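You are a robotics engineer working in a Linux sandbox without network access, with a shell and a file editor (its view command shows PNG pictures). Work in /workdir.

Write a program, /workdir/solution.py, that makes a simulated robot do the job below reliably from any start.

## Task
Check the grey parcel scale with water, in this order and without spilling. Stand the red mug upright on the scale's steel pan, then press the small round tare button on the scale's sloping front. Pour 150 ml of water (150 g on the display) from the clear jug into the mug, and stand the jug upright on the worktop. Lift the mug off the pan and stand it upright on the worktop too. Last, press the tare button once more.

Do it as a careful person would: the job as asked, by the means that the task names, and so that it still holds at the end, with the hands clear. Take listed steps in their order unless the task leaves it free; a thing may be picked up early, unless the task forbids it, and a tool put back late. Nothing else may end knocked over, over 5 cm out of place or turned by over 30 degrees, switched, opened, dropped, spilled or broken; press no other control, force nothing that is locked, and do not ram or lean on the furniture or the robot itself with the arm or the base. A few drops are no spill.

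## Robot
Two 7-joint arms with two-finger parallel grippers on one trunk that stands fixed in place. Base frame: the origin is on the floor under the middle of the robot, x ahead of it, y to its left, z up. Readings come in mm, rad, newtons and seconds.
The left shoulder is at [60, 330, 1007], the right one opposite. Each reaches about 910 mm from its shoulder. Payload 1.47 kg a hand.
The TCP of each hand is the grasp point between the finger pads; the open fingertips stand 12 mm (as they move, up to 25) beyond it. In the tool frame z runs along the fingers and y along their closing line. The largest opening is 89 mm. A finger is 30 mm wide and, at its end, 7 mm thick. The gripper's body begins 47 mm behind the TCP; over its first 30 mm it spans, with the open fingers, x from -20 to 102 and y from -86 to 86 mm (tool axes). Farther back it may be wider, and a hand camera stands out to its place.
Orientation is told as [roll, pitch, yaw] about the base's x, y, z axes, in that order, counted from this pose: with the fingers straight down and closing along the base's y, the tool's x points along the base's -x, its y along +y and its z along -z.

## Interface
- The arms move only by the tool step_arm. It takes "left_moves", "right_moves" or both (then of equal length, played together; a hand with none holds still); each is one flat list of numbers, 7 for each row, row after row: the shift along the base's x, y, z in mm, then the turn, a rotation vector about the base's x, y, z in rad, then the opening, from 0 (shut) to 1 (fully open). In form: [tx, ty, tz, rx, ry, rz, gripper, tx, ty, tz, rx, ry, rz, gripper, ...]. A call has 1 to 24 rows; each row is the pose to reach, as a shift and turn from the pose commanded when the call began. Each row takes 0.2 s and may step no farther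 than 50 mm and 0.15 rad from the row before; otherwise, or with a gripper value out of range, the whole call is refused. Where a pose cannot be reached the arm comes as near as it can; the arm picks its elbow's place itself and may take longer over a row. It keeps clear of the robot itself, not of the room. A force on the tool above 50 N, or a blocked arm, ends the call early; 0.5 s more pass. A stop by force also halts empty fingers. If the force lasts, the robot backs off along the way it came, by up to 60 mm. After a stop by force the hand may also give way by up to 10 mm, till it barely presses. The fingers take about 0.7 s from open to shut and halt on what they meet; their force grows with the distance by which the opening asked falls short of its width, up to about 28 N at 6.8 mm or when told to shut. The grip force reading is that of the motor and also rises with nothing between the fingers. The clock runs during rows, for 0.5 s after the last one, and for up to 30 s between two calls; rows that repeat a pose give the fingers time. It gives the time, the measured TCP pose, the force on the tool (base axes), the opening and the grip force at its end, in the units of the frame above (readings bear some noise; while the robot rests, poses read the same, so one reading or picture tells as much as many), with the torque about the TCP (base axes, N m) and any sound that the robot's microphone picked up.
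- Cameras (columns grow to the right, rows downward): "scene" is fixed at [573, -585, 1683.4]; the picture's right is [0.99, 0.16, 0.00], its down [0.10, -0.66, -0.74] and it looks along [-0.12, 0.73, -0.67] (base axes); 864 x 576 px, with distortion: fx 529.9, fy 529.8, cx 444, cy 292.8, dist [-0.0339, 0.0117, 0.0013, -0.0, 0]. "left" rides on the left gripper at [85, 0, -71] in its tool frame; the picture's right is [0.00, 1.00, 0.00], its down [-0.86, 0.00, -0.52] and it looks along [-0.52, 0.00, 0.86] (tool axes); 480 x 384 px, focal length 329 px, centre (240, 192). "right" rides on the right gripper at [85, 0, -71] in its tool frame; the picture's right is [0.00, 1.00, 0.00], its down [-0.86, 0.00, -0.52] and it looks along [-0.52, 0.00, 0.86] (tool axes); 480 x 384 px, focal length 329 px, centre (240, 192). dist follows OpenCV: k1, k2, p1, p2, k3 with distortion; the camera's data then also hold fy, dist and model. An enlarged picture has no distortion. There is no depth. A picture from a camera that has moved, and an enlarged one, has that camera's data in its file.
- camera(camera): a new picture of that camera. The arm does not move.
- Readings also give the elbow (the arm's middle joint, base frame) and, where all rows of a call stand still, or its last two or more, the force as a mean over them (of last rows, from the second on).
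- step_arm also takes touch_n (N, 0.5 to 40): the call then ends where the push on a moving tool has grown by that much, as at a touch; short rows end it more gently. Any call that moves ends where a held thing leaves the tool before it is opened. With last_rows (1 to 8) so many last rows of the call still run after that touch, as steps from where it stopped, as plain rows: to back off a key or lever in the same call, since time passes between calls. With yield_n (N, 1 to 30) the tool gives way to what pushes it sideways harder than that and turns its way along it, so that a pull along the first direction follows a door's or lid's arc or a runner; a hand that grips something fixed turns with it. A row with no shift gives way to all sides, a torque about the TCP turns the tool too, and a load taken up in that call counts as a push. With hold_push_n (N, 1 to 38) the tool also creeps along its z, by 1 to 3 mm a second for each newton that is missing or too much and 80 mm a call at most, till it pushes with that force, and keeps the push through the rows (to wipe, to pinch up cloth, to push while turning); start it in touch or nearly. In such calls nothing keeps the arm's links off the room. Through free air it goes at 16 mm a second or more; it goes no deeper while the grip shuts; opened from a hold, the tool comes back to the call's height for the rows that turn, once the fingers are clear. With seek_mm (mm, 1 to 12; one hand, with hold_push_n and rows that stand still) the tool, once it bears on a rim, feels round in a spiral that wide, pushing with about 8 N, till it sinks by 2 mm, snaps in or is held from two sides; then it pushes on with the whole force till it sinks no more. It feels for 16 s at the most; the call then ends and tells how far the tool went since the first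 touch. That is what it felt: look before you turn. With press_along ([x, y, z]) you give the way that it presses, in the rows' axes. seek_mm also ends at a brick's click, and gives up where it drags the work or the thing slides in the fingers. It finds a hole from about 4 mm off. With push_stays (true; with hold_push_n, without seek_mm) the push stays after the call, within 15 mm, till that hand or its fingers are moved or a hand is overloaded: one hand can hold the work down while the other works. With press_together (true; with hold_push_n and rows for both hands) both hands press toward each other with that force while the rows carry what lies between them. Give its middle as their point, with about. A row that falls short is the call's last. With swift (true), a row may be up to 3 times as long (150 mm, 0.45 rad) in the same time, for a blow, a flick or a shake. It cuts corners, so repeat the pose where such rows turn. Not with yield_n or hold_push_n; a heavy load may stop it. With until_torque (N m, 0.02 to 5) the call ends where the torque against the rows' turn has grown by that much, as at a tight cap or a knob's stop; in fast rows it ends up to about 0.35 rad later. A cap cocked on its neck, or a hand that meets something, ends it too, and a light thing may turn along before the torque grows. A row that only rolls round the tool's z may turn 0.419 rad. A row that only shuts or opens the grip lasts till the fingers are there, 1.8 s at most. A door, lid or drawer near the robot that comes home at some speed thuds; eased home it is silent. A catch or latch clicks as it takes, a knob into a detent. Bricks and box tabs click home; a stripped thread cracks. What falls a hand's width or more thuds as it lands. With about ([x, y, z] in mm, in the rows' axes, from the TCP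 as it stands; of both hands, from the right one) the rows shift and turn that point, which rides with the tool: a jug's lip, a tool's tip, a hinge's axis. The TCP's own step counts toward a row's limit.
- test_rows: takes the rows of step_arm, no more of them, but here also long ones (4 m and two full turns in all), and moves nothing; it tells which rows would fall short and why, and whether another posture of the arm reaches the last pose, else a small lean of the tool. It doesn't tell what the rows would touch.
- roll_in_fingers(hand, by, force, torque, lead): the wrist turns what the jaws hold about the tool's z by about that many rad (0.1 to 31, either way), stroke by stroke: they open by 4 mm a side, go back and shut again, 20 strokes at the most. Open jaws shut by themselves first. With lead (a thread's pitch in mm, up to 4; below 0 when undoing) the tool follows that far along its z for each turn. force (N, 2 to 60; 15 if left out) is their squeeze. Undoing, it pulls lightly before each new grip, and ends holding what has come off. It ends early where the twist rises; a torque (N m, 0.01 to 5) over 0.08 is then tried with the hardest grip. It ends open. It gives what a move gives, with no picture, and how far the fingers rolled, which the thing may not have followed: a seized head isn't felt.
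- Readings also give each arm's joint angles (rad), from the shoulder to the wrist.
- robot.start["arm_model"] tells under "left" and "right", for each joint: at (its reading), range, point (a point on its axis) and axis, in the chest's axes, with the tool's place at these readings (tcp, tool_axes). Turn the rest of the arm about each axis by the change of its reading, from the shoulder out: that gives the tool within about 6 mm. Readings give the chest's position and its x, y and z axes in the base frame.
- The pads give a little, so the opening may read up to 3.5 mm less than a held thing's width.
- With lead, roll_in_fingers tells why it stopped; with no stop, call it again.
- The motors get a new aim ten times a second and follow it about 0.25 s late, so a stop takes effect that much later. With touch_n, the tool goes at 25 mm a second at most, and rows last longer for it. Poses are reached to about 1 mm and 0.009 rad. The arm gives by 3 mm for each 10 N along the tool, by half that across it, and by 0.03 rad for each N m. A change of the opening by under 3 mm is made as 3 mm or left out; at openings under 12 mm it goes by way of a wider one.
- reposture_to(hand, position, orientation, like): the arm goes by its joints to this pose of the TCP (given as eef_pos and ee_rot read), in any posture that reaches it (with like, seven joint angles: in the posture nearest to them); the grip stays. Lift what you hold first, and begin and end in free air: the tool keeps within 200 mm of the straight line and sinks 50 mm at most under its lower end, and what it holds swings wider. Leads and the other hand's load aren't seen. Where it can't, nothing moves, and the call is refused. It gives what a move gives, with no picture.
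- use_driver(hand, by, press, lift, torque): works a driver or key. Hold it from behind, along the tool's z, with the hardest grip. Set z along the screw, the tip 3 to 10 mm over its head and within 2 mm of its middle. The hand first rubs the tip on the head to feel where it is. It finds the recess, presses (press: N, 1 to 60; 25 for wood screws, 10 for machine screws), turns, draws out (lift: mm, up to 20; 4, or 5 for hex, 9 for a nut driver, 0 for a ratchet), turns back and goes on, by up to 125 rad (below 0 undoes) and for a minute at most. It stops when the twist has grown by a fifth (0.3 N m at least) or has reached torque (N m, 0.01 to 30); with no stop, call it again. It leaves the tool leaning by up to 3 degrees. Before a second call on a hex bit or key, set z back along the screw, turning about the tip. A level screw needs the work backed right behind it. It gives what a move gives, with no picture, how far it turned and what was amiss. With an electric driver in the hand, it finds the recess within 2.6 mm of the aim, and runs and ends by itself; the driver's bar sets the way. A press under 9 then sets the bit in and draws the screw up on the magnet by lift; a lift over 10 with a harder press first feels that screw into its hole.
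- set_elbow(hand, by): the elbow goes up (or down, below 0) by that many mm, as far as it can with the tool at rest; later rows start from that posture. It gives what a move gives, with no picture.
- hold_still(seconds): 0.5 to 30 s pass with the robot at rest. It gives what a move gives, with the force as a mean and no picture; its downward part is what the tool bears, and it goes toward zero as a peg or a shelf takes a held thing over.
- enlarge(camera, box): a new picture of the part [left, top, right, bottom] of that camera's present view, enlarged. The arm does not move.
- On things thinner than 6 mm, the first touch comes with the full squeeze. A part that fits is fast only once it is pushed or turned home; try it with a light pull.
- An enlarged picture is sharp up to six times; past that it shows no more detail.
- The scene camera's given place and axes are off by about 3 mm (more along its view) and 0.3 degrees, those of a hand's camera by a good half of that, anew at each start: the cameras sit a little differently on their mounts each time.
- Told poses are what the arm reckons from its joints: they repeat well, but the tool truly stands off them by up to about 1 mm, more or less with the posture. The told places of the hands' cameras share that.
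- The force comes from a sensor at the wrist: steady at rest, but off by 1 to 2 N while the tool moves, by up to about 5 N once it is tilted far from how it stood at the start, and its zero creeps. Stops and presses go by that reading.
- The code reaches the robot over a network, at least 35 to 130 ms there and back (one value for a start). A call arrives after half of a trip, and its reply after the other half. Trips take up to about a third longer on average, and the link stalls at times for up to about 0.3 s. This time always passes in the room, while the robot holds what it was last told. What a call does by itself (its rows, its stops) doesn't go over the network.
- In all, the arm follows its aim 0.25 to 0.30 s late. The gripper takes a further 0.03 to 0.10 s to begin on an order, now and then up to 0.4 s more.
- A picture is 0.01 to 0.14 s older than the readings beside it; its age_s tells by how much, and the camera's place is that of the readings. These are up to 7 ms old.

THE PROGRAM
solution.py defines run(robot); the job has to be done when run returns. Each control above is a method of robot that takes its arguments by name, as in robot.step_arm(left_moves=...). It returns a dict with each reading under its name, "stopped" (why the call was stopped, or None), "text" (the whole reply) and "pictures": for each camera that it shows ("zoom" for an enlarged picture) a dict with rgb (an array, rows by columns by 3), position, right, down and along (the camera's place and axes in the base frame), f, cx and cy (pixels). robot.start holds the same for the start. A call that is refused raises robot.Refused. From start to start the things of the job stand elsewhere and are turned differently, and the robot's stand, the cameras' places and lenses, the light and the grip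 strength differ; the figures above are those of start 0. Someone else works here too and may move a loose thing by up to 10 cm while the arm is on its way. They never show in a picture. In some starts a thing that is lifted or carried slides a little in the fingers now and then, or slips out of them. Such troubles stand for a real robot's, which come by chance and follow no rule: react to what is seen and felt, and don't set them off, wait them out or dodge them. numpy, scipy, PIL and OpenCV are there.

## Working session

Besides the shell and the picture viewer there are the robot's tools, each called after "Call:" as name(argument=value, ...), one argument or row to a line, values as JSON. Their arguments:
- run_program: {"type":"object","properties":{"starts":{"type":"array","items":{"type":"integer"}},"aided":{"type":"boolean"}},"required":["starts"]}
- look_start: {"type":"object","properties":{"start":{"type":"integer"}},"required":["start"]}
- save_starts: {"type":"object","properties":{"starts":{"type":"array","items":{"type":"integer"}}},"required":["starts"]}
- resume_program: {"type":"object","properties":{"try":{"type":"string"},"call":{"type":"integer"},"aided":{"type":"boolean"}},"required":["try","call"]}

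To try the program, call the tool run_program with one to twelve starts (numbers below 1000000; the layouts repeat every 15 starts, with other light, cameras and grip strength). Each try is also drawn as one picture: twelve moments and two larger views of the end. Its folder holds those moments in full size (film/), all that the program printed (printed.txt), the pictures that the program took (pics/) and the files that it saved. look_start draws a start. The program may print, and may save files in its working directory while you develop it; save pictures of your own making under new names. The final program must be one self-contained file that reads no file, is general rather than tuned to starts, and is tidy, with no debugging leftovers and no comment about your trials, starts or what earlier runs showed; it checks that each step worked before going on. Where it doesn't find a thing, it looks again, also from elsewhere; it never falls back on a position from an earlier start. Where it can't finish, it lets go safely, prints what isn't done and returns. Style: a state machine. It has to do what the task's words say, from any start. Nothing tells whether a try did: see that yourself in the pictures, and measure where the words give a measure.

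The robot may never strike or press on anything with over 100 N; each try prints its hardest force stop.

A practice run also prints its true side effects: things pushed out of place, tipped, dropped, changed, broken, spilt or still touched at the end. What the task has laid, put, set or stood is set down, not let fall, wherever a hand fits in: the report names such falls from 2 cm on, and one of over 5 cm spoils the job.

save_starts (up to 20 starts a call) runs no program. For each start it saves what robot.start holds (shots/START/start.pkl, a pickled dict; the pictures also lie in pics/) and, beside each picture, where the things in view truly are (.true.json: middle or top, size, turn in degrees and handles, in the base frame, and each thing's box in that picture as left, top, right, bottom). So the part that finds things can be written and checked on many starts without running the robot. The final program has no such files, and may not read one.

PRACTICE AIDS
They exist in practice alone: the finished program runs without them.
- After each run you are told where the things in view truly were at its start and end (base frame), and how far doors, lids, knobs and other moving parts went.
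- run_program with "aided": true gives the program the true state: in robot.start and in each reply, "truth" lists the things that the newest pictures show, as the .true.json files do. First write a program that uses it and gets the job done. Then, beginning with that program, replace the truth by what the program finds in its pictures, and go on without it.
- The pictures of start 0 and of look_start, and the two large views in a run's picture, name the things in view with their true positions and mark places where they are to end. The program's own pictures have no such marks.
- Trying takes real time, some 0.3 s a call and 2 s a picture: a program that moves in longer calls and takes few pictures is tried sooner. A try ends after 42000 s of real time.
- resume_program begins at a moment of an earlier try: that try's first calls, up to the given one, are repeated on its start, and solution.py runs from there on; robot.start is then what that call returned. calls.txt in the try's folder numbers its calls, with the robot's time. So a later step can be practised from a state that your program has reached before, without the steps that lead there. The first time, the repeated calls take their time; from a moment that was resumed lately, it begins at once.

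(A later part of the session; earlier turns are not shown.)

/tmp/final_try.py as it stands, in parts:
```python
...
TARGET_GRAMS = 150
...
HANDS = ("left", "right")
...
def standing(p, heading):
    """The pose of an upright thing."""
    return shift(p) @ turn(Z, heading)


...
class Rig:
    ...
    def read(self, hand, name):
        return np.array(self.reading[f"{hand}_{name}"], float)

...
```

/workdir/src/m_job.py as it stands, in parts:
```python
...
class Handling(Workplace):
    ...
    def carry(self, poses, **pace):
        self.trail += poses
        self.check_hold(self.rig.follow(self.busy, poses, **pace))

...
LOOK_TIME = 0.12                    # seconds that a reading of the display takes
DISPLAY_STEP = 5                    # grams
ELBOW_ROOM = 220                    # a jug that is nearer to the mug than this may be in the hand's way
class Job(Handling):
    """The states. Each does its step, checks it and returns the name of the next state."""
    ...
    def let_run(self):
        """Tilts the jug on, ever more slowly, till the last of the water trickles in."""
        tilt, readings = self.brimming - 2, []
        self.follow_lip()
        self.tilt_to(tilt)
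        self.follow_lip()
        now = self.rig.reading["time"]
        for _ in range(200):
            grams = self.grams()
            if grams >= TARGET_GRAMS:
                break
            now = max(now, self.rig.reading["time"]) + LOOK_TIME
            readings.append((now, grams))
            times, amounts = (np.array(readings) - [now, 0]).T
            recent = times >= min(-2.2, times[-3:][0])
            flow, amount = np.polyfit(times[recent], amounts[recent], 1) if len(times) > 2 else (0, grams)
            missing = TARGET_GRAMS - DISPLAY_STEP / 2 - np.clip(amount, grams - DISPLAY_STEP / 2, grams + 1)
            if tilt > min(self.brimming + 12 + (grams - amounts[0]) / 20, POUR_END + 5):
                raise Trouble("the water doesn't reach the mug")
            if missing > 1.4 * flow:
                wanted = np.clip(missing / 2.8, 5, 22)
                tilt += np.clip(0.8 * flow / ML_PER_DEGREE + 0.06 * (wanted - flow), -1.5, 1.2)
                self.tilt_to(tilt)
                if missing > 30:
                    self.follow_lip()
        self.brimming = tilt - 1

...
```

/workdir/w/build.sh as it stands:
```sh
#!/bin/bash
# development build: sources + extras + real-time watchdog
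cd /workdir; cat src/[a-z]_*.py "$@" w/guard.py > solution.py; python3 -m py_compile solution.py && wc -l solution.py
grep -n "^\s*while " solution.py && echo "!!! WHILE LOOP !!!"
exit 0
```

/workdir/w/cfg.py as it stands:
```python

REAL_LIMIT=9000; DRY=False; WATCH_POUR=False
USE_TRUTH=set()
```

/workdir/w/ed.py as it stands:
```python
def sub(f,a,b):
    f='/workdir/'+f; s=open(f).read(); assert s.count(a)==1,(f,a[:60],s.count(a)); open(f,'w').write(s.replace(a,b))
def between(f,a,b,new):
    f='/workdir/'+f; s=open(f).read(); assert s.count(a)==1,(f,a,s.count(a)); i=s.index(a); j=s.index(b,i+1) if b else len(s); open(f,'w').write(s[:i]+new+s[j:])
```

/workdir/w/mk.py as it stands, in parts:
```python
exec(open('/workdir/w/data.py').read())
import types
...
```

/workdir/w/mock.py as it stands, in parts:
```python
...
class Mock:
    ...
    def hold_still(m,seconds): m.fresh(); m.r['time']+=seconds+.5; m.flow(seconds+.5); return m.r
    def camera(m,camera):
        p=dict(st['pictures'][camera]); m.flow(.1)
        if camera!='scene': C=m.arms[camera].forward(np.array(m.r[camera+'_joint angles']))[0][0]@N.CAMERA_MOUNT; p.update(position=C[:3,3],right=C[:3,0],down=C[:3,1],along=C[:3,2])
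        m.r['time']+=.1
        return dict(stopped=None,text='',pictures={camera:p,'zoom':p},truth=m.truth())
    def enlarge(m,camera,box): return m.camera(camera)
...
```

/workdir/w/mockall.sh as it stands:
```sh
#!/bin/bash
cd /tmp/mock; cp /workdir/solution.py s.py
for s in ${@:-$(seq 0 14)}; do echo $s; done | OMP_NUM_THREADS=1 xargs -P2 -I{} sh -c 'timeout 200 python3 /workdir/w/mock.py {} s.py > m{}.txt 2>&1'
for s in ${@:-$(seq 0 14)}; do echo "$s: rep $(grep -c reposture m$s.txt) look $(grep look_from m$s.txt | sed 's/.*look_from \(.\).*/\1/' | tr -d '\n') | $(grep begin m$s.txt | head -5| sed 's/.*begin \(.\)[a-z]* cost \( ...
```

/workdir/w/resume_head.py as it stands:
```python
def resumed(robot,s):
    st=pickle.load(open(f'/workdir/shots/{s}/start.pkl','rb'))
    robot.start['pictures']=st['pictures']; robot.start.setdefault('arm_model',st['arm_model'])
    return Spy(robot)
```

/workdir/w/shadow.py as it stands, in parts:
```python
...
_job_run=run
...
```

```bash
cd /workdir && cat w/resume_head.py; grep -n "== survey" -A14 runs/035_start306/printed.txt | cut -c1-170; sed -n 22,36p runs/035_start306/calls.txt; cat src/k_eyes.py
```

```text
def resumed(robot,s):
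    st=pickle.load(open(f'/workdir/shots/{s}/start.pkl','rb'))
    robot.start['pictures']=st['pictures']; robot.start.setdefault('arm_model',st['arm_model'])
    return Spy(robot)
1:[   0.0|   0] == survey
2-[   7.5|   8]   v1 find_mug scene [589.5  16.6 905.6] -208 ERR [-6.3  2.5 -4.1] 0.0 deg 0.7s
3-[   7.5|  10]   v2 find_mug scene [585.8  17.4 901.3] -208 ERR [-9.9  3.4 -8.4] 0.0 deg 0.3s
4-[   7.5|  12]   v3 find_scale scene [ 709.4  327.1 1006.7] -44 ERR [-8.6  5.1 -8.3] 0.8 deg 0.5s
5-[  14.3|  16]    look_from left cpu 0
6-[  14.3|  19]   v4 find_mug left [594.3  15.3 910.4] -204 ERR [-1.5  1.2  0.7] 4.0 deg 1.5s
7-[  14.3|  21]   v5 find_mug scene [592.2  16.  908.5] -208 ERR [-3.6  1.9 -1.2] 0.0 deg 0.2s
8-[  14.3|  22]    refresh_scale [ 714.1  323.7 1013.4] -44.9 lean 0.8 worktop 910.4 scene_error [-0.4  0.3  0. ] ERR [-3.9  1.7 -1.6] 0.1 cpu 0
9-[  14.3|  24]   v6 find_jug scene [377.4 114.7 910.2] 5 ERR [-0.7  0.8  0.2] 0.4 deg 0.5s
10-[  19.5|  27]    look_from left cpu 0
11-[  19.5|  27]   v7 find_jug left [377.9 113.2 910.6] 5 ERR [-0.1 -0.8  0.6] 0.2 deg 0.1s
12-[  19.5|  28]   v8 find_jug scene [375.4 115.  909. ] 5 ERR [-2.7  1.1 -1. ] 0.3 deg 0.1s
13-[  19.5|  28] == take_mug
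14-[  19.5|  30]   v9 find_mug scene [592.2  14.6 907.8] -208 ERR [-3.5  0.5 -1.9] 0.0 deg 0.3s
15-[  28.5|  42]    begin left cost 1.6 open 89 pitch 72 heading 0 q [ 0.5  0.3 -0.2  1.5  0.3  1.3 -1. ] cpu 3
22 36.5 s camera
23 38.3 s step_arm
24 40.2 s step_arm
25 41.3 s hold_still
26 41.5 s camera
27 43.1 s step_arm
28 44.2 s hold_still
29 45.8 s step_arm
30 48.6 s step_arm
31 50.5 s step_arm
32 54.9 s step_arm
33 55.0 s camera
34 56.7 s enlarge
35 63.3 s step_arm
36 67.2 s enlarge


# ---------------------------------------------------------------- the cameras

# The outline of a fully open finger as the hand's camera sees it, in the tool's frame.
FINGER_EDGES = [stroke(a, b, 7) for a, b in (
    ((-14.6, -44.5, -14.5), (-15, -44.5, 9)), ((-12, -44.5, 10.2), (11, -44.5, 10.5)),
    ((12.3, -47, 13.3), (12.3, -53.5, 13.3)), ((12.3, -54.2, 12), (12.3, -54.2, -3)),
    ((12.3, -55.3, -7), (12.3, -54.7, -23)))]


def open_fingers(eye):
    return [Curve(points, "dark at left") for edge in FINGER_EDGES for points in (edge, edge[::-1] * [1, -1, 1])]


def mount_error(picture):
    """How far from their true place a hand's camera sees the open fingers, along the tool's axes."""
    view = View(picture)
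    view.place = CAMERA_MOUNT
    fingers = settle([view], open_fingers, pose(), pose(), [2.5, 2.5, 2.5, 0, 0, 0], narrowing(3, 0.5, 9))
    return fingers.pose[:3, 3] * (fingers.score > 0.65)


class Eyes:
    """Chooses cameras and takes their pictures, with the cameras' places corrected for how they sit on their mounts."""

    def __init__(self, rig):
        self.rig, self.first = rig, rig.robot.start["pictures"]
        self.mount_errors = {hand: mount_error(self.first[hand]) for hand in HANDS}
        self.scene_error = np.zeros(3)      # learnt from things that a hand's camera has seen as well

    def wrap_picture(self, camera, picture, blinds=()):
        balls = [self.rig.balls(hand) for hand in HANDS if hand != camera]
        if camera in HANDS:
            balls.append(carry_balls(self.rig.tool(camera), finger_balls(self.rig.width(camera))))
        view = View(picture, camera, np.vstack([*balls, *blinds]))
        error = self.rig.tool(camera)[:3, :3] @ self.mount_errors[camera] if camera in HANDS else self.scene_error
        view.place = shift(-error) @ view.place
        return view

    def outlook(self, camera, blinds=()):
        """What a camera would have in view just now; no picture is taken."""
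        view = self.wrap_picture(camera, self.first[camera], blinds)
        if camera in HANDS:
            view.place = self.rig.tool(camera) @ CAMERA_MOUNT
        return view

    def picture(self, camera, middle=None, radius=0, blinds=()):
        """A new picture, enlarged on the ball round middle."""
        view = self.outlook(camera)
        part = 1 if middle is None else max(2 * radius * view.pixels_per_mm(middle) / view.size[1], 1 / 6)
        if part > 0.8:
            return self.wrap_picture(camera, self.rig.photograph(camera), blinds)
        size = np.ceil(view.size * part)
        corner = np.clip(np.round(view.project(middle) - size / 2), 0, view.size - size)
        box = [int(v) for v in (*corner, *(corner + size))]
        return self.wrap_picture(camera, self.rig.photograph(camera, box), blinds)

    def pictures(self, points, radius, least=0.4, cameras=CAMERAS, blinds=()):
        """Pictures from the cameras that see enough of the points, best first, each taken only when asked for."""
        middle = points.mean(0)
        shares = {camera: self.outlook(camera, blinds).sees(points, spare=-8).mean() for camera in cameras}
        near = {camera: min(self.outlook(camera).pixels_per_mm(middle), 1.0) for camera in cameras}
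        for camera in sorted(cameras, key=lambda c: -shares[c] ** 2 * near[c]):
            if shares[camera] >= least:
                yield self.picture(camera, middle, radius, blinds)

    def grams(self, camera, scale):
        return read_display(self.picture(camera, apply(scale, WINDOW), 65), scale)
```

```bash
cd /workdir && python3 - <<'EOF'
import glob,re
for f in sorted(glob.glob('runs/0[23][0-9]_*/printed.txt')):
    if int(f[5:8])<27: continue
    s=open(f).read(); 
    fin=re.findall(r'The display shows (\d+)',s)
    if '== pour' not in s: print(f[5:-12],fin); continue
    parts=s.split('== pour')[1:]
    R=re.findall(r'\[ *([\d.]+)\|.*display \w+ (\d+) tilt ([\d.]+)',parts[0])
    t0=float(R[-1][0]) if R else 0
    print(f[5:-12],fin,len(parts),' '.join('%.1f:%s'%(float(t)-t0,g) for t,g,_ in R if int(g)>=125)[-150:])
EOF
```

```text
027_start8 []
028_start10 ['145'] 2 0.0:135 0.0:135 0.0:135 0.0:140 0.0:140 0.0:140 0.0:140 0.0:140 0.0:145 0.0:145 0.0:145
028_start12 ['150'] 2 .0:130 0.0:135 0.0:135 0.0:135 0.0:135 0.0:135 0.0:140 0.0:140 0.0:140 0.0:140 0.0:140 0.0:140 0.0:140 0.0:145 0.0:145 0.0:145 0.0:145 0.0:145 0.0:145
028_start4 ['150'] 2 .0:135 0.0:135 0.0:135 0.0:140 0.0:140 0.0:140 0.0:140 0.0:140 0.0:140 0.0:140 0.0:140 0.0:145 0.0:145 0.0:145 0.0:145 0.0:145 0.0:145 0.0:145 0.0:145
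028_start7 ['150'] 2 0.0:130 0.0:135 0.0:135 0.0:135 0.0:135 0.0:140 0.0:140 0.0:140 0.0:140 0.0:140 0.0:145 0.0:145 0.0:145 0.0:145 0.0:150
028_start8 ['150'] 2 0.0:130 0.0:130 0.0:135 0.0:135 0.0:135 0.0:140 0.0:140 0.0:140 0.0:140 0.0:140 0.0:145 0.0:145 0.0:145 0.0:145
028_start9 ['150'] 2 .0:130 0.0:140 0.0:140 0.0:140 0.0:140 0.0:140 0.0:140 0.0:145 0.0:145 0.0:145 0.0:145 0.0:145 0.0:145 0.0:145 0.0:145 0.0:145 0.0:145 0.0:145 0.0:150
029_start210 ['150'] 3 .0:140 0.0:145 0.0:145 0.0:145 0.0:145 0.0:145 0.0:145 0.0:145 0.0:145 0.0:145 0.0:145 0.0:145 0.0:145 0.0:145 0.0:145 0.0:145 0.0:145 0.0:145 0.0:150
029_start211 ['150'] 2 -1.0:130 -1.0:135 0.0:145 0.0:145 0.0:145 0.0:145 0.0:145 0.0:145 0.0:145 0.0:145 0.0:145 0.0:150
029_start212 ['150'] 2 -3.1:130 -3.1:130 -2.0:140 -2.0:140 -2.0:140 -2.0:140 -2.0:140 -2.0:140 -2.0:140 -2.0:140 -2.0:140 -2.0:140 -2.0:140 -2.0:145 -2.0:145 0.0:145 0.0:150
029_start213 ['150'] 2 0.0:125 0.0:125 0.0:130 0.0:130 0.0:130 0.0:135 0.0:135 0.0:135 0.0:140 0.0:140 0.0:140 0.0:145 0.0:145 0.0:145 0.0:145 0.0:150
029_start215 ['150'] 2 -1.7:135 -1.7:135 -1.7:135 -1.7:135 -1.7:140 -1.7:140 -1.7:140 -1.7:140 -1.7:140 -1.7:140 -1.7:140 -1.7:140 -1.7:140 0.0:150
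029_start216 ['150'] 2 .0:135 0.0:135 0.0:140 0.0:140 0.0:140 0.0:140 0.0:140 0.0:140 0.0:140 0.0:145 0.0:145 0.0:145 0.0:145 0.0:145 0.0:145 0.0:145 0.0:145 0.0:145 0.0:150
030_start218 ['150'] 2 3.5:135 -3.5:135 -3.5:135 -2.4:145 -2.4:145 -2.4:145 -2.4:145 -2.4:145 -2.4:145 -2.4:145 -2.4:145 -2.4:145 -2.4:145 -2.4:145 -2.4:145 -2.4:145 0.0:150
030_start219 ['150'] 2 :135 -2.2:135 -2.2:135 0.0:140 0.0:140 0.0:140 0.0:140 0.0:140 0.0:145 0.0:145 0.0:145 0.0:145 0.0:145 0.0:145 0.0:145 0.0:145 0.0:145 0.0:145 0.0:150
030_start221 ['150'] 3 .6:135 0.0:140 0.0:140 0.0:140 0.0:145 0.0:145 0.0:145 0.0:145 0.0:145 0.0:145 0.0:145 0.0:145 0.0:145 0.0:145 0.0:145 0.0:145 0.0:145 0.0:145 0.0:150
030_start222 ['150'] 2 -4.5:125 -3.5:135 -3.5:135 -3.5:135 -3.5:135 -1.5:145 -1.5:145 -1.5:145 -1.5:145 -1.5:145 -1.5:145 0.0:150
030_start223 ['150'] 2 0.0:135 0.0:135 0.0:135 0.0:135 0.0:135 0.0:140 0.0:140 0.0:140 0.0:140 0.0:140 0.0:145 0.0:145 0.0:145 0.0:145 0.0:145 0.0:145 0.0:145 0.0:150
030_start224 ['150'] 2 -1.2:130 -1.2:130 0.0:140 0.0:140 0.0:140 0.0:140 0.0:140 0.0:145 0.0:145 0.0:145 0.0:145 0.0:145 0.0:145 0.0:145 0.0:150
031_start302 ['150']
031_start303 ['150']
031_start304 ['150']
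031_start307 ['150']
031_start310 ['150']
031_start311 ['150']
032_start300 ['150']
032_start301 ['150']
032_start305 ['150']
032_start306 ['150']
032_start313 ['150']
032_start314 ['150']
033_start301 ['150'] 2 0.0:130 0.0:130 0.0:135 0.0:135 0.0:140 0.0:140 0.0:140 0.0:140 0.0:145 0.0:145 0.0:145 0.0:145 0.0:145 0.0:150
033_start306 ['150'] 2 -3.4:125 -2.2:135 -2.2:135 -1.0:140 0.0:145 0.0:145 0.0:145 0.0:150
033_start308 ['150'] 2 -2.2:130 -2.2:130 -2.2:135 -2.2:135 -2.2:135 -2.2:135 -2.2:135 0.0:140 0.0:145 0.0:145 0.0:145 0.0:145 0.0:145 0.0:145 0.0:145 0.0:145 0.0:145 0.0:150
033_start309 ['150'] 2 -2.2:130 -2.2:130 -2.2:135 -2.2:135 -2.2:135 -2.2:135 -2.2:135 -2.2:135 -2.2:135 0.0:145 0.0:150
033_start310 ['150'] 2 130 -1.4:130 -1.4:130 -1.4:130 0.0:140 0.0:140 0.0:140 0.0:140 0.0:145 0.0:145 0.0:145 0.0:145 0.0:145 0.0:145 0.0:145 0.0:145 0.0:145 0.0:145 0.0:150
033_start312 ['150'] 2 0.0:135 0.0:135 0.0:140 0.0:140 0.0:140 0.0:140 0.0:140 0.0:140 0.0:145 0.0:145 0.0:145 0.0:145 0.0:145 0.0:145 0.0:145 0.0:150
034_start308 ['150'] 2 -0.9:130 0.0:140 0.0:140 0.0:140 0.0:140 0.0:140 0.0:145 0.0:145 0.0:145 0.0:145 0.0:145 0.0:145 0.0:145 0.0:145 0.0:150
034_start310 ['150'] 2 -1.8:135 -1.8:135 -0.8:140 0.0:150
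034_start312 ['150'] 3 .0:140 0.0:140 0.0:140 0.0:140 0.0:140 0.0:140 0.0:145 0.0:145 0.0:145 0.0:145 0.0:145 0.0:145 0.0:145 0.0:145 0.0:145 0.0:145 0.0:145 0.0:145 0.0:150
034_start316 ['150'] 2 -2.2:125 -1.2:135 -1.2:135 -1.2:135 -1.2:135 0.0:145 0.0:145 0.0:145 0.0:145 0.0:145 0.0:145 0.0:145 0.0:145 0.0:150
034_start317 ['150'] 2 -2.4:130 -2.4:135 -1.5:140 -1.5:140 -1.5:140 -1.5:140 -1.5:140 -1.5:140 -1.5:140 -1.5:140 -1.5:140 0.0:150
034_start326 ['150'] 2 -1.2:130 -1.2:130 -1.2:130 0.0:140 0.0:140 0.0:140 0.0:140 0.0:140 0.0:140 0.0:140 0.0:145 0.0:145 0.0:145 0.0:145 0.0:145 0.0:145 0.0:145 0.0:150
035_start306 []
035_start308 ['150'] 2 -0.9:130 0.0:140 0.0:140 0.0:140 0.0:140 0.0:140 0.0:140 0.0:140 0.0:145 0.0:145 0.0:145 0.0:145 0.0:145 0.0:145 0.0:145 0.0:145 0.0:145 0.0:150
035_start309 ['150'] 2 3.6:130 -3.6:130 -2.6:135 -1.8:145 -1.8:145 -1.8:145 -1.8:145 -1.8:145 -1.8:145 -1.8:145 -1.8:145 -1.8:145 -1.8:145 -1.8:145 -1.8:145 -1.8:145 0.0:150
035_start310 ['150'] 2 0 -1.6:130 -1.6:130 -1.6:130 -1.6:130 -1.6:130 0.0:140 0.0:140 0.0:140 0.0:145 0.0:145 0.0:145 0.0:145 0.0:145 0.0:145 0.0:145 0.0:145 0.0:145 0.0:150
035_start312 ['150'] 2 .0:135 0.0:135 0.0:135 0.0:135 0.0:140 0.0:140 0.0:140 0.0:140 0.0:140 0.0:140 0.0:140 0.0:145 0.0:145 0.0:145 0.0:145 0.0:145 0.0:145 0.0:145 0.0:150
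035_start317 ['155'] 2 -2.1:125 -0.9:135 -0.9:135 0.0:145 0.0:145 0.0:145 0.0:145 0.0:150
```

```bash
cd /workdir && cat > /tmp/e.py <<'EOF'
import sys; sys.path.insert(0,'/workdir/w')
from ed import *
f='src/m_job.py'
sub(f,'''            if grams >= TARGET_GRAMS:
                break
            now = max''','''            now = max''')
sub(f,'''            missing = TARGET_GRAMS - DISPLAY_STEP''','''            if grams + RUN_ON_TIME * max(flow, 0) >= TARGET_GRAMS:
                break
            missing = TARGET_GRAMS - DISPLAY_STEP''')
sub(f,'''DISPLAY_STEP = 5 ''','''RUN_ON_TIME = 0.55                  # seconds for which the water runs on when the jug is tilted back
DISPLAY_STEP = 5 ''')
EOF
python3 /tmp/e.py; cat > w/r306.py <<'EOF'


def run(robot):
    def survey(self):
        self.eyes.mount_errors={h:np.zeros(3) for h in HANDS}
        self.scale=standing([714.1,323.7,1013.4],-44.9); self.worktop=910.4; self.unseen=None
        self.things={'mug':standing([590,40,910.4],152),'jug':standing([377.9,113.2,910.4],5)}; self.measured={'jug'}
        self.mug_home=np.array([594.3,15.3,910.4]); JOB[0]=self
        return 'take_mug'
    Job.survey=survey
    Job.tare=lambda self:'take_jug'
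    def aim(self):
        self.carry(self.way.legs["carry"].poses, mm=18, degrees=3); self.poured=True; return 'stand_jug'
    Job.aim=aim
    _after=Job.after_mug; Job.after_mug=lambda self:'clear' if self.poured else 'take_jug'
    _job_run(resumed(robot,306))
EOF
ls shots; w/build.sh w/cfg.py w/shadow.py w/resume_head.py w/r306.py
```

```text
0
1
10
105
106
107
108
109
11
110
111
112
113
114
115
116
117
118
119
12
120
121
122
123
124
125
126
127
128
129
13
130
131
132
133
134
135
136
137
138
139
14
140
141
142
143
144
2
3
4
5
6
7
8
9
2252 solution.py
```

Call:
save_starts(
  starts=[306],
)

```text
shots/306: start.pkl, pics/000_scene.true.json, pics/000_right.true.json, pics/000_left.true.json
```

Call:
resume_program(
  try="035_start306",
  call=31,
  aided=true,
)

```text
start 306: the program ran to its end; ended at 427 s after 206 calls; force stops 0; side effects: none; picture: runs/037_start306/film.png
truly, at the start (base frame, mm): mug middle [579.0, 23.0, 957.0], turned 152.0 degrees; parcel scale pan top [718.0, 322.0, 1015.0], turned -45.0 degrees; parcel scale tare button middle [644.0, 164.0, 974.0], slid to -0.0 (shut 0.0, open 2.0); water jug middle [402.0, 116.0, 1015.0], turned 5.0 degrees; short worktop top [714.0, 120.0, 910.0], turned 45.0 degrees
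truly, at the end (base frame, mm): mug middle [611.0, 20.0, 957.0], turned 21.0 degrees; parcel scale pan top [718.0, 322.0, 1015.0], turned -45.0 degrees; parcel scale tare button middle [644.0, 164.0, 974.0], slid to -0.0 (shut 0.0, open 2.0); water jug middle [617.0, -137.0, 1015.0], turned 86.0 degrees; short worktop top [714.0, 120.0, 910.0], turned 45.0 degrees
truly, parts that move: parcel scale tare button slides from 0 (shut) to 2 (open) mm: -0 at the start, -0 to -0 on the way, -0 at the end
91.3| 372]    release F [0.1 2.  0.4] unladen -0.6 z 911.0
[ 299.1| 382]   v25 find_jug scene None 0.1s
[ 311.5| 395]    look_from right cpu 0
[ 311.5| 396]   v26 find_jug right [ 615.  -160.7  908.1] 85 ERR [-0.3  0.3 -1.9] 1.0 deg 0.1s
[ 311.5| 397]   v27 find_jug scene None 0.1s
[ 311.5| 397] == take_mug
[ 311.5| 398]   v28 find_mug scene [ 687.4  297.2 1012.6] 68 ERR [ 0.6  3.2 -2.1] 3.0 deg 0.2s
[ 332.7| 430]    begin left cost 2.0 open 89 pitch 45 heading 0 q [-0.3 -0.1  0.5  1.9 -0.6  0.8  1. ] cpu 12
[ 333.9| 432]   v29 find_mug left [ 685.7  295.5 1016.2] 72 ERR [-1.2  1.5  1.5] 1.0 deg 0.2s
[ 333.9| 433]   v30 find_jug scene None 0.1s
[ 337.2| 436]   v31 find_mug left [ 685.4  296.7 1015.7] 68 ERR [-1.4  2.7  1. ] 3.0 deg 0.2s
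[ 340.4| 440]   v32 find_mug scene [ 687.9  297.2 1012.5] 72 ERR [ 1.1  3.1 -2.2] 1.0 deg 0.2s
taking the mug: the mug has not come up with the hand
[ 349.1| 450]    release F [0.1 0.4 3.2] unladen -0.5 z 1049.7
[ 355.3| 456] == take_mug
[ 357.2| 458]    look_from left cpu 0
[ 357.2| 462]   v33 find_mug left [ 680.3  294.9 1015.1] 88 ERR [-1.7  3.9  0.4] 1.0 deg 2.7s
[ 357.2| 465]   v34 find_mug scene [ 676.6  296.9 1012.5] 88 ERR [-5.4  5.8 -2.2] 1.0 deg 0.2s
[ 372.5| 485]    begin left cost 1.9 open 89 pitch 45 heading 0 q [-0.3  0.   0.7  1.7 -0.8  1.2  1.4] cpu 10
[ 373.7| 487]   v35 find_mug left [ 680.   293.5 1015.5] 88 ERR [-2.   2.5  0.8] 1.0 deg 0.2s
[ 373.7| 489]   v36 find_jug scene None 0.1s
[ 377.1| 492]   v37 find_mug left [ 680.6  294.  1016.6] 88 ERR [-1.4  2.9  1.9] 1.0 deg 0.2s
[ 380.2| 497]   v38 find_mug scene [ 677.6  297.6 1011.8] 88 ERR [-4.4  6.5 -2.9] 1.0 deg 1.4s
[ 386.4| 504]    pick_up weight 2.8 width 78.8 squeeze 27.6 M [-90.  50. -30.] in hand off by [ 1.1 -0.6  0.9] tilt 0 cpu 2
[ 386.4| 504] == stand_mug
[ 406.8| 530]    release F [-0.7  0.9  2.6] unladen -0.3 z 912.4
[ 413.7| 537]   v39 find_mug left [594.4  15.1 913.1] 20 ERR [1.1 1.9 3.4] 1.0 deg 0.2s
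[ 413.7| 538]   v40 find_mug scene [592.9  13.8 911.7] 20 ERR [-0.4  0.6  2. ] 1.0 deg 0.2s
[ 413.7| 538] == clear
[ 418.7| 542]   v41 find_jug scene None 0.1s
[ 422.3| 545]    look_from right cpu 0
[ 422.3| 546]   v42 find_jug right [ 614.8 -161.1  909.1] 86 ERR [-0.5 -0.2 -0.9] 0.4 deg 0.1s
[ 422.3| 547]   v43 find_jug scene None 0.1s
[ 422.3| 548]   v44 find_mug right [592.2  13.4 909.1] 20 ERR [-1.1  0.2 -0.6] 1.0 deg 0.2s
[ 422.3| 549]   v45 find_mug scene [590.8  16.  909. ] 20 ERR [-2.5  2.8 -0.7] 1.0 deg 0.2s
The last step is done.
```

```bash
cd /workdir && head -62 runs/037_start306/printed.txt | cut -c1-170
```

```text
[  50.5|  42] == take_mug
[  55.5|  48]    look_from left cpu 0
[  55.5|  50]   v1 find_mug left [572.8  47.  949.1] -250 LYING ERR [ 13.1 -48.8  55.4] 93.2 deg 1.4s
[  55.5|  54]   v2 find_mug scene [570.7  53.  945.3] -248 LYING ERR [ 11.  -42.8  51.6] 92.6 deg 1.5s
[  81.5|  93]    begin left cost 8.5 open 44 pitch 32 heading 0 q [ 0.5 -0.3 -0.6  2.2  0.9  1.3 -1.9] cpu 15
[  81.5|  93] == shift_jug
[  82.6|  95]   v3 find_jug scene [376.  109.7 911.9] 5 ERR [-2.  -4.2  1.9] 0.1 deg 0.1s
[  82.6|  98]   v4 find_mug left [576.1  49.9 946.9] -250 LYING ERR [ 16.3 -45.9  53.2] 93.0 deg 1.5s
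[  87.3| 103]   v5 find_jug scene [380.  112.9 911.7] 7 ERR [ 1.9 -1.   1.7] 1.7 deg 0.1s
[  90.4| 108]   v6 find_jug scene [378.5 112.8 910.9] 7 ERR [ 0.4 -1.1  0.9] 1.5 deg 0.1s
[  97.6| 118]    pick_up weight 11.6 width 18.3 squeeze 27.3 M [   0. -700.    0.] cpu 2
[ 134.5| 173]    release F [-2.3 -0.4  3.1] unladen -0.6 z 909.7
[ 142.3| 184]   v7 find_jug scene None 0.1s
[ 142.3| 188]   reposture left off by 0.02
[ 155.3| 199]    look_from right cpu 0
[ 155.3| 199]   v8 find_jug right [ 611.8 -162.5  908.7] 86 ERR [-0.9 -0.5 -1.3] 0.9 deg 0.1s
[ 155.3| 201]   v9 find_jug scene None 0.1s
[ 155.3| 201] == take_mug
[ 155.3| 203]   v10 find_mug scene [572.5  51.3 945.1] -248 LYING ERR [ 12.8 -44.5  51.4] 92.7 deg 1.4s
[ 167.4| 218]    begin left cost 2.4 open 89 pitch 76 heading 0 q [-0.6  0.4  1.1  1.5 -0.1  1.4  2.4] cpu 3
[ 168.6| 220]   v11 find_mug left [572.9  48.3 947.1] -249 LYING ERR [ 13.2 -47.5  53.4] 92.9 deg 1.0s
[ 168.6| 222]   v12 find_jug scene None 0.1s
[ 180.3| 234]    pick_up weight 3.1 width 77.1 squeeze 27.7 M [ 40. -80.  10.] in hand off by [-14.4  47.2 -53.8] tilt 89 cpu 1
[ 180.3| 234] == stand_mug
[ 206.9| 264]    release F [-0.2  0.9  5.1] unladen -0.3 z 1011.4
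[ 213.5| 271]   v13 find_mug left [ 688.3  296.6 1013.7] 73 ERR [ 1.5  2.6 -1. ] 1.8 deg 0.2s
[ 213.5| 272]   v14 find_mug scene [ 688.1  295.6 1012.7] 69 ERR [ 1.3  1.6 -2. ] 2.2 deg 0.2s
[ 213.5| 272] == take_jug
[ 213.5| 273]   v15 find_mug left [ 688.4  296.6 1013.5] 72 ERR [ 1.6  2.6 -1.2] 1.0 deg 0.2s
[ 213.5| 274]   v16 find_mug scene [ 687.1  297.5 1012.3] 68 ERR [ 0.3  3.5 -2.4] 3.0 deg 0.2s
[ 225.9| 285]    look_from right cpu 1
[ 225.9| 286]   v17 find_jug right [ 611.5 -162.5  909.7] 86 ERR [-1.3 -0.5 -0.3] 0.6 deg 0.1s
[ 225.9| 287]   v18 find_jug scene None 0.1s
[ 239.3| 300]    begin left cost 1.7 open 44 pitch 14 heading 162 q [-0.2  0.   1.1  2.1 -1.8  0.9  2.1] cpu 1
[ 240.5| 302]   v19 find_jug scene None 0.1s
[ 240.5| 303]   v20 find_jug left [ 611.5 -162.5  910.4] 86 ERR [-1.3 -0.5  0.4] 0.6 deg 0.0s
[ 240.5| 304]   v21 find_mug scene [ 687.6  297.4 1012.5] 68 ERR [ 0.8  3.4 -2.2] 3.0 deg 0.2s
[ 244.1| 308]   v22 find_jug scene None 0.1s
[ 244.1| 308]   v23 find_jug left [ 611.5 -162.5  910.4] 86 ERR [-1.3 -0.5  0.4] 0.6 deg 0.0s
[ 247.3| 312]   v24 find_jug scene None 0.1s
[ 255.2| 323]    pick_up weight 11.4 width 16.8 squeeze 28.0 M [610.  40. -90.] cpu 1
[ 262.8| 332] == stand_jug
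[ 291.3| 372]    release F [0.1 2.  0.4] unladen -0.6 z 911.0
[ 299.1| 382]   v25 find_jug scene None 0.1s
[ 311.5| 395]    look_from right cpu 0
[ 311.5| 396]   v26 find_jug right [ 615.  -160.7  908.1] 85 ERR [-0.3  0.3 -1.9] 1.0 deg 0.1s
[ 311.5| 397]   v27 find_jug scene None 0.1s
[ 311.5| 397] == take_mug
[ 311.5| 398]   v28 find_mug scene [ 687.4  297.2 1012.6] 68 ERR [ 0.6  3.2 -2.1] 3.0 deg 0.2s
[ 332.7| 430]    begin left cost 2.0 open 89 pitch 45 heading 0 q [-0.3 -0.1  0.5  1.9 -0.6  0.8  1. ] cpu 12
[ 333.9| 432]   v29 find_mug left [ 685.7  295.5 1016.2] 72 ERR [-1.2  1.5  1.5] 1.0 deg 0.2s
[ 333.9| 433]   v30 find_jug scene None 0.1s
[ 337.2| 436]   v31 find_mug left [ 685.4  296.7 1015.7] 68 ERR [-1.4  2.7  1. ] 3.0 deg 0.2s
[ 340.4| 440]   v32 find_mug scene [ 687.9  297.2 1012.5] 72 ERR [ 1.1  3.1 -2.2] 1.0 deg 0.2s
taking the mug: the mug has not come up with the hand
[ 349.1| 450]    release F [0.1 0.4 3.2] unladen -0.5 z 1049.7
[ 355.3| 456] == take_mug
[ 357.2| 458]    look_from left cpu 0
[ 357.2| 462]   v33 find_mug left [ 680.3  294.9 1015.1] 88 ERR [-1.7  3.9  0.4] 1.0 deg 2.7s
[ 357.2| 465]   v34 find_mug scene [ 676.6  296.9 1012.5] 88 ERR [-5.4  5.8 -2.2] 1.0 deg 0.2s
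[ 372.5| 485]    begin left cost 1.9 open 89 pitch 45 heading 0 q [-0.3  0.   0.7  1.7 -0.8  1.2  1.4] cpu 10
[ 373.7| 487]   v35 find_mug left [ 680.   293.5 1015.5] 88 ERR [-2.   2.5  0.8] 1.0 deg 0.2s
```

View /workdir/runs/037_start306/film.png

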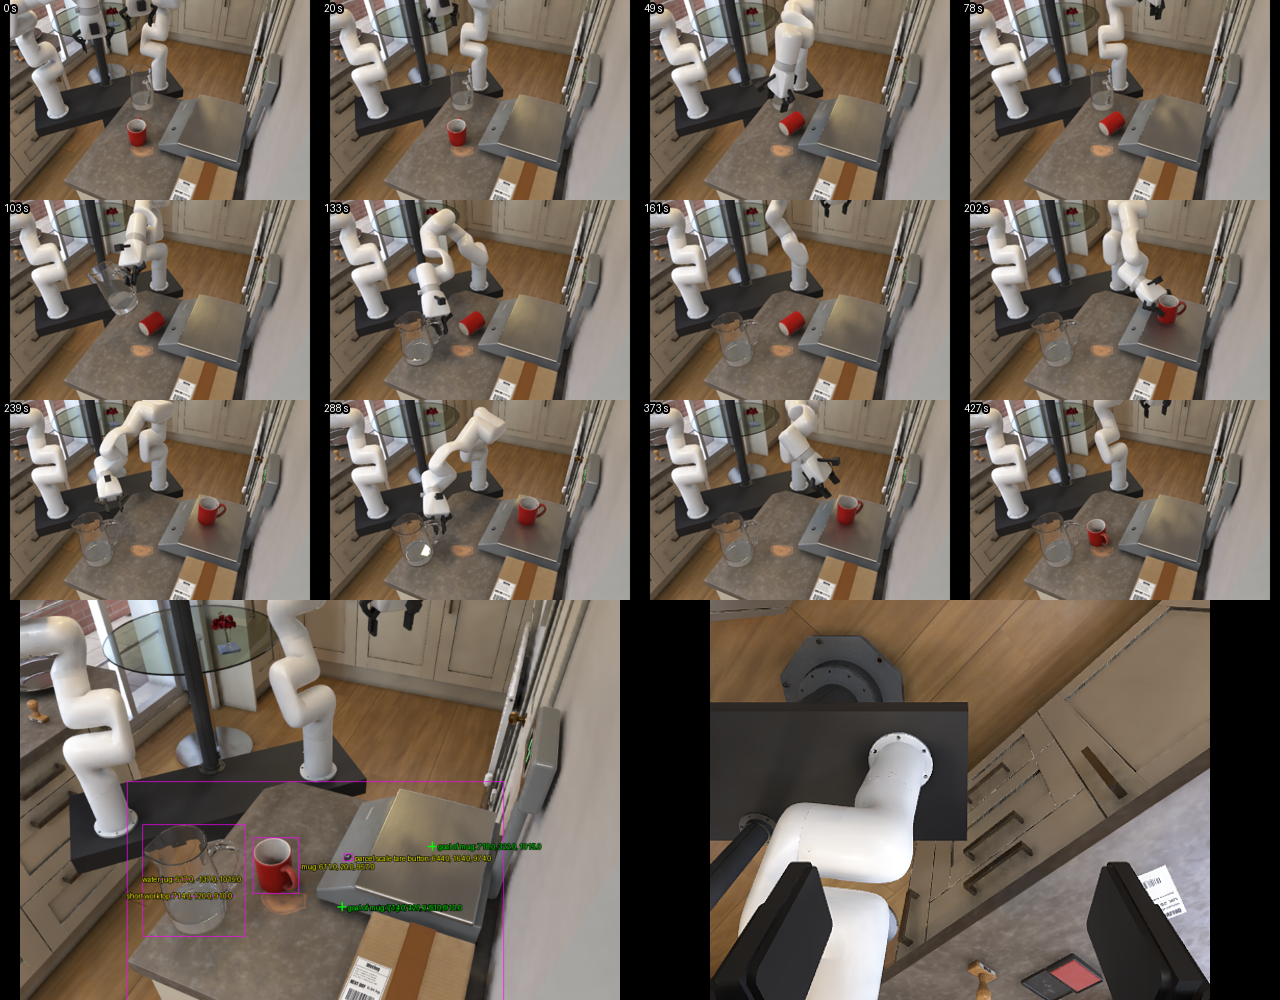

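```bash
cd /workdir && awk '$2>=333 && $2<=358' runs/037_start306/calls.txt; cat > w/peek.py <<'EOF'
import numpy as np
def run(robot):
    r=robot.start
    print(r['text'][:1500])
    for c in ('left','scene'):
        q=robot.camera(camera=c)
    print([t for t in q['truth'] if t['name']=='mug'])
    robot.enlarge(camera='scene',box=[430,190,730,390])
    print(robot.hold_still(seconds=1)['text'][:700])
EOF
cp w/peek.py solution.py
```

```text
176 333.9 s hold_still
177 334.1 s camera
178 334.4 s enlarge
179 337.2 s step_arm
180 337.3 s camera
181 340.4 s step_arm
182 340.5 s enlarge
183 342.3 s step_arm
184 344.2 s step_arm
185 345.3 s hold_still
186 346.2 s step_arm
187 347.1 s step_arm
188 348.2 s hold_still
189 349.1 s step_arm
190 350.5 s step_arm
191 353.4 s step_arm
192 355.3 s step_arm
193 357.2 s step_arm
194 357.3 s camera
```

Call:
resume_program(
  try="037_start306",
  call=184,
  aided=true,
)

```text
start 306: the program ran to its end; ended at 341 s after 4 calls; force stops 0; side effects: red mug is still touched; picture: runs/038_start306/film.png
truly, at the start (base frame, mm): mug middle [579.0, 23.0, 957.0], turned 152.0 degrees; parcel scale pan top [718.0, 322.0, 1015.0], turned -45.0 degrees; parcel scale tare button middle [644.0, 164.0, 974.0], slid to -0.0 (shut 0.0, open 2.0); water jug middle [402.0, 116.0, 1015.0], turned 5.0 degrees; short worktop top [714.0, 120.0, 910.0], turned 45.0 degrees
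truly, at the end (base frame, mm): mug middle [697.0, 313.0, 1097.0], turned 70.0 degrees; parcel scale pan top [718.0, 322.0, 1015.0], turned -45.0 degrees; parcel scale tare button middle [645.0, 164.0, 974.0], slid to -0.0 (shut 0.0, open 2.0); water jug middle [612.0, -136.0, 1015.0], turned 84.0 degrees; short worktop top [714.0, 120.0, 910.0], turned 45.0 degrees; parcel scale middle [704.0, 308.0, 1120.0], turned -45.0 degrees; parcel middle [957.0, 125.0, 955.0], turned -45.0 degrees
truly, parts that move: parcel scale tare button slides from 0 (shut) to 2 (open) mm: -0 at the start, -0 to -0 on the way, -0 at the end
time: 339.2
left_eef_pos: [686.5, 293.6, 1127.2]
left_ee_rot: [-0.07, 0.782, -2.758]
left_contact_force: [-0.1, 0.0, -2.5]
left_wrist_torque: [-0.06, 0.05, -0.02]
left_gripper_width: 78.8
left_finger_force: 24.5
left_joint angles: [-0.288, 0.082, 0.48, 1.775, -0.738, 0.768, 0.998]
left_elbow: [134.1, 327.1, 1295.0]
right_eef_pos: [259.9, -449.7, 1297.3]
right_ee_rot: [0.003, 0.0, -3.138]
right_contact_force: [-0.5, 0.0, 0.3]
right_wrist_torque: [0.02, -0.06, 0.01]
right_gripper_width: 88.8
right_finger_force: 0.0
right_joint angles: [-0.187, -0.489, -0.168, 1.464, -0.098, 2.155, -0.393]
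right_elbow: [-32.1, -322.0, 1289.8]
left joints allow a turn about the tool's z of: [4.014, -1.92]
chest position: [0.0, -0.1, 1007.0]
chest axes: [[1.0, 0.0, -0.0001], [0.0, 1.0, 0.0], [0.0001, 0.0, 1.0]]
[{'name': 'mug', 'centre': [697.0, 313.0, 1097.0], 'size': [116.0, 78.0, 95.0], 'yaw': 70.0, 'tilt': 2, 'foot_top_z': [1047.0, 1147.0], 'handles': [[715.0, 363.0, 1106.0]]}]
time: 341.4
left_eef_pos: [686.5, 293.8, 1127.1]
left_ee_rot: [-0.07, 0.782, -2.756]
left_contact_force: [0.1, 0.0, -2.6]
left_mean force: [-0.1, 0.24, -2.54]
left_wrist_torque: [-0.04, 0.06, 0.0]
left_gripper_width: 78.8
left_finger_force: 24.9
left_joint angles: [-0.29, 0.082, 0.48, 1.777, -0.738, 0.766, 0.998]
left_elbow: [134.1, 327.1, 1295.0]
right_eef_pos: [259.9, -449.7, 1297.3]
right_ee_rot: [0.003, 0.0, -3.138]
right_contact_force: [-0.3, 0.0, 0.3]
right_mean force: [-0.4, 0.0, 0.3]
right_wrist_torque: [0.01, -0.02, 0.01]
right_gripper_width: 88.8
right_finger_force: 0.0
right_joint angles: [-0.187, -0.489, -0.168, 1.464, -0.098, 2.155, -0.393]
right_elbow: [-32.1, -322.0, 1289.8]
c
```

Call:
resume_program(
  try="037_start306",
  call=188,
  aided=true,
)

```text
start 306: the program ran to its end; ended at 345 s after 4 calls; force stops 0; side effects: red mug is still touched; picture: runs/039_start306/film.png
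truly, at the start (base frame, mm): mug middle [579.0, 23.0, 957.0], turned 152.0 degrees; parcel scale pan top [718.0, 322.0, 1015.0], turned -45.0 degrees; parcel scale tare button middle [644.0, 164.0, 974.0], slid to -0.0 (shut 0.0, open 2.0); water jug middle [402.0, 116.0, 1015.0], turned 5.0 degrees; short worktop top [714.0, 120.0, 910.0], turned 45.0 degrees
truly, at the end (base frame, mm): mug middle [694.0, 313.0, 1099.0], turned 70.0 degrees; parcel scale pan top [718.0, 322.0, 1015.0], turned -45.0 degrees; parcel scale tare button middle [645.0, 164.0, 974.0], slid to -0.0 (shut 0.0, open 2.0); water jug middle [612.0, -136.0, 1015.0], turned 84.0 degrees; short worktop top [714.0, 120.0, 910.0], turned 45.0 degrees; parcel scale middle [704.0, 308.0, 1120.0], turned -45.0 degrees; parcel middle [957.0, 125.0, 955.0], turned -45.0 degrees
truly, parts that move: parcel scale tare button slides from 0 (shut) to 2 (open) mm: -0 at the start, -0 to -0 on the way, -0 at the end
time: 343.2
left_eef_pos: [683.6, 294.2, 1129.2]
left_ee_rot: [-0.07, 0.782, -2.756]
left_contact_force: [0.1, 0.2, -2.5]
left_mean force: [-0.06, 0.2, -2.64]
left_wrist_torque: [-0.07, 0.07, -0.03]
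left_gripper_width: 78.8
left_finger_force: 24.7
left_joint angles: [-0.291, 0.07, 0.48, 1.784, -0.728, 0.766, 0.991]
left_elbow: [130.9, 326.1, 1296.0]
right_eef_pos: [260.0, -450.0, 1297.1]
right_ee_rot: [0.004, 0.0, -3.138]
right_contact_force: [-0.2, 0.0, 0.3]
right_mean force: [-0.37, 0.04, 0.34]
right_wrist_torque: [0.02, -0.02, 0.0]
right_gripper_width: 88.8
right_finger_force: 0.2
right_joint angles: [-0.187, -0.489, -0.168, 1.464, -0.098, 2.155, -0.393]
right_elbow: [-32.0, -322.0, 1290.0]
chest position: [0.0, -0.1, 1007.0]
chest axes: [[1.0, 0.0, -0.0001], [0.0, 1.0, 0.0], [0.0001, 0.0, 1.0]]
[{'name': 'mug', 'centre': [694.0, 313.0, 1099.0], 'size': [116.0, 78.0, 95.0], 'yaw': 70.0, 'tilt': 2, 'foot_top_z': [1049.0, 1149.0], 'handles': [[713.0, 363.0, 1108.0]]}]
time: 345.3
left_eef_pos: [683.6, 294.2, 1129.2]
left_ee_rot: [-0.07, 0.782, -2.756]
left_contact_force: [-0.1, 0.3, -2.5]
left_mean force: [-0.09, 0.2, -2.61]
left_wrist_torque: [-0.08, 0.05, -0.05]
left_gripper_width: 78.8
left_finger_force: 25.0
left_joint angles: [-0.291, 0.07, 0.48, 1.784, -0.728, 0.766, 0.991]
left_elbow: [130.9, 326.1, 1296.0]
right_eef_pos: [260.0, -450.0, 1297.1]
right_ee_rot: [0.004, 0.0, -3.138]
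right_contact_force: [-0.4, 0.0, 0.3]
right_mean force: [-0.37, 0.04, 0.32]
right_wrist_torque: [0.02, -0.04, 0.01]
right_gripper_width: 88.8
right_finger_force: 0.0
right_joint angles: [-0.187, -0.489, -0.168, 1.464, -0.098, 2.155, -0.393]
right_elbow: [-32.0, -322.0, 129
```

```bash
cd /workdir && w/build.sh w/cfg.py w/shadow.py && timeout 560 w/mockall.sh | cut -c1-200; python3 w/final.py
```

```text
2230 solution.py
0: rep 1 look lll | l1.7o89p60 l2.6o0p73 l1.4o44p14 l2.7o89p72 l2.8o0p85  | The display shows 150 g.;The last step is done.; 18 s, robot time 202;
1: rep 3 look rrr | l2.1o89p72 l1.8o0p73 l3.4o44p14 l2.6o89p72 l1.8o0p73  | The display shows 150 g.;The last step is done.; 18 s, robot time 227;
2: rep 5 look rlllNNrl | l3.2o89p72 l3.5o0p73 l3.1o44p14 l2.0o89p45 r3.7o0p57  | The display shows 150 g.;The last step is done.; 20 s, robot time 242;
3: rep 4 look rll | l3.2o89p72 r4.4o0p51 l3.6o44p14 l3.6o89p72 r4.7o0p51  | The display shows 150 g.;The last step is done.; 16 s, robot time 231;
4: rep 1 look rll | l1.4o89p60 l2.2o0p73 l1.3o44p14 l1.7o89p72 l2.4o0p67  | The display shows 150 g.;The last step is done.; 20 s, robot time 202;
5: rep 0 look rll | l1.5o89p45 l3.7o0p51 l1.6o44p14 l1.9o89p45 l4.5o0p51  | The display shows 150 g.;The last step is done.; 12 s, robot time 202;
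6: rep 5 look llllrl | l1.5o89p72 l0.6o0p59 l3.2o44p23 l1.7o89p72 l0.9o0p59  | The display shows 150 g.;The last step is done.; 21 s, robot time 230;
7: rep 1 look lll | l1.9o89p72 l3.4o0p69 l1.6o44p14 l1.7o89p84 l3.6o0p85  | The display shows 150 g.;The last step is done.; 19 s, robot time 200;
8: rep 3 look rrr | l2.0o89p72 l0.5o0p59 l3.3o44p32 l1.6o89p60 l0.6o0p59  | The display shows 150 g.;The last step is done.; 19 s, robot time 214;
9: rep 6 look rlllrl | l1.7o89p60 l1.7o0p67 l3.6o44p4 l2.7o89p72 l1.7o0p67  | The display shows 150 g.;The last step is done.; 20 s, robot time 240;
10: rep 5 look rrr | l1.4o89p60 l0.5o0p59 l3.3o44p32 l1.4o89p60 l0.5o0p59  | The display shows 150 g.;The last step is done.; 19 s, robot time 217;
11: rep 0 look rlllll | l1.4o89p60 l1.6o0p67 r1.7o44p4 l1.4o89p60 l1.6o0p67  | The display shows 150 g.;The last step is done.; 22 s, robot time 226;
12: rep 5 look rllNNNNNNN | l1.7o89p60 l0.4o0p59 l4.0o44p14 l1.8o89p45 l0.4o0p59  | The display shows 150 g.;The last step is done.; 18 s, robot time 214;
13: rep 2 look rll | l3.7o36p60 l3.0o0p73 l1.1o44p14 l3.6o36p60 l2.8o0p85  | The display shows 150 g.;The last step is done.; 57 s, robot time 201;
14: rep 1 look rlllrl | l3.7o36p60 l4.9o0p65 l1.0o44p14 l4.6o36p60 l5.2o0p65  | The display shows 150 g.;The last step is done.; 28 s, robot time 234;
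2101 lines; long: [] while: 0
unused local laid_mugs {'arm'}
undefined set()
```

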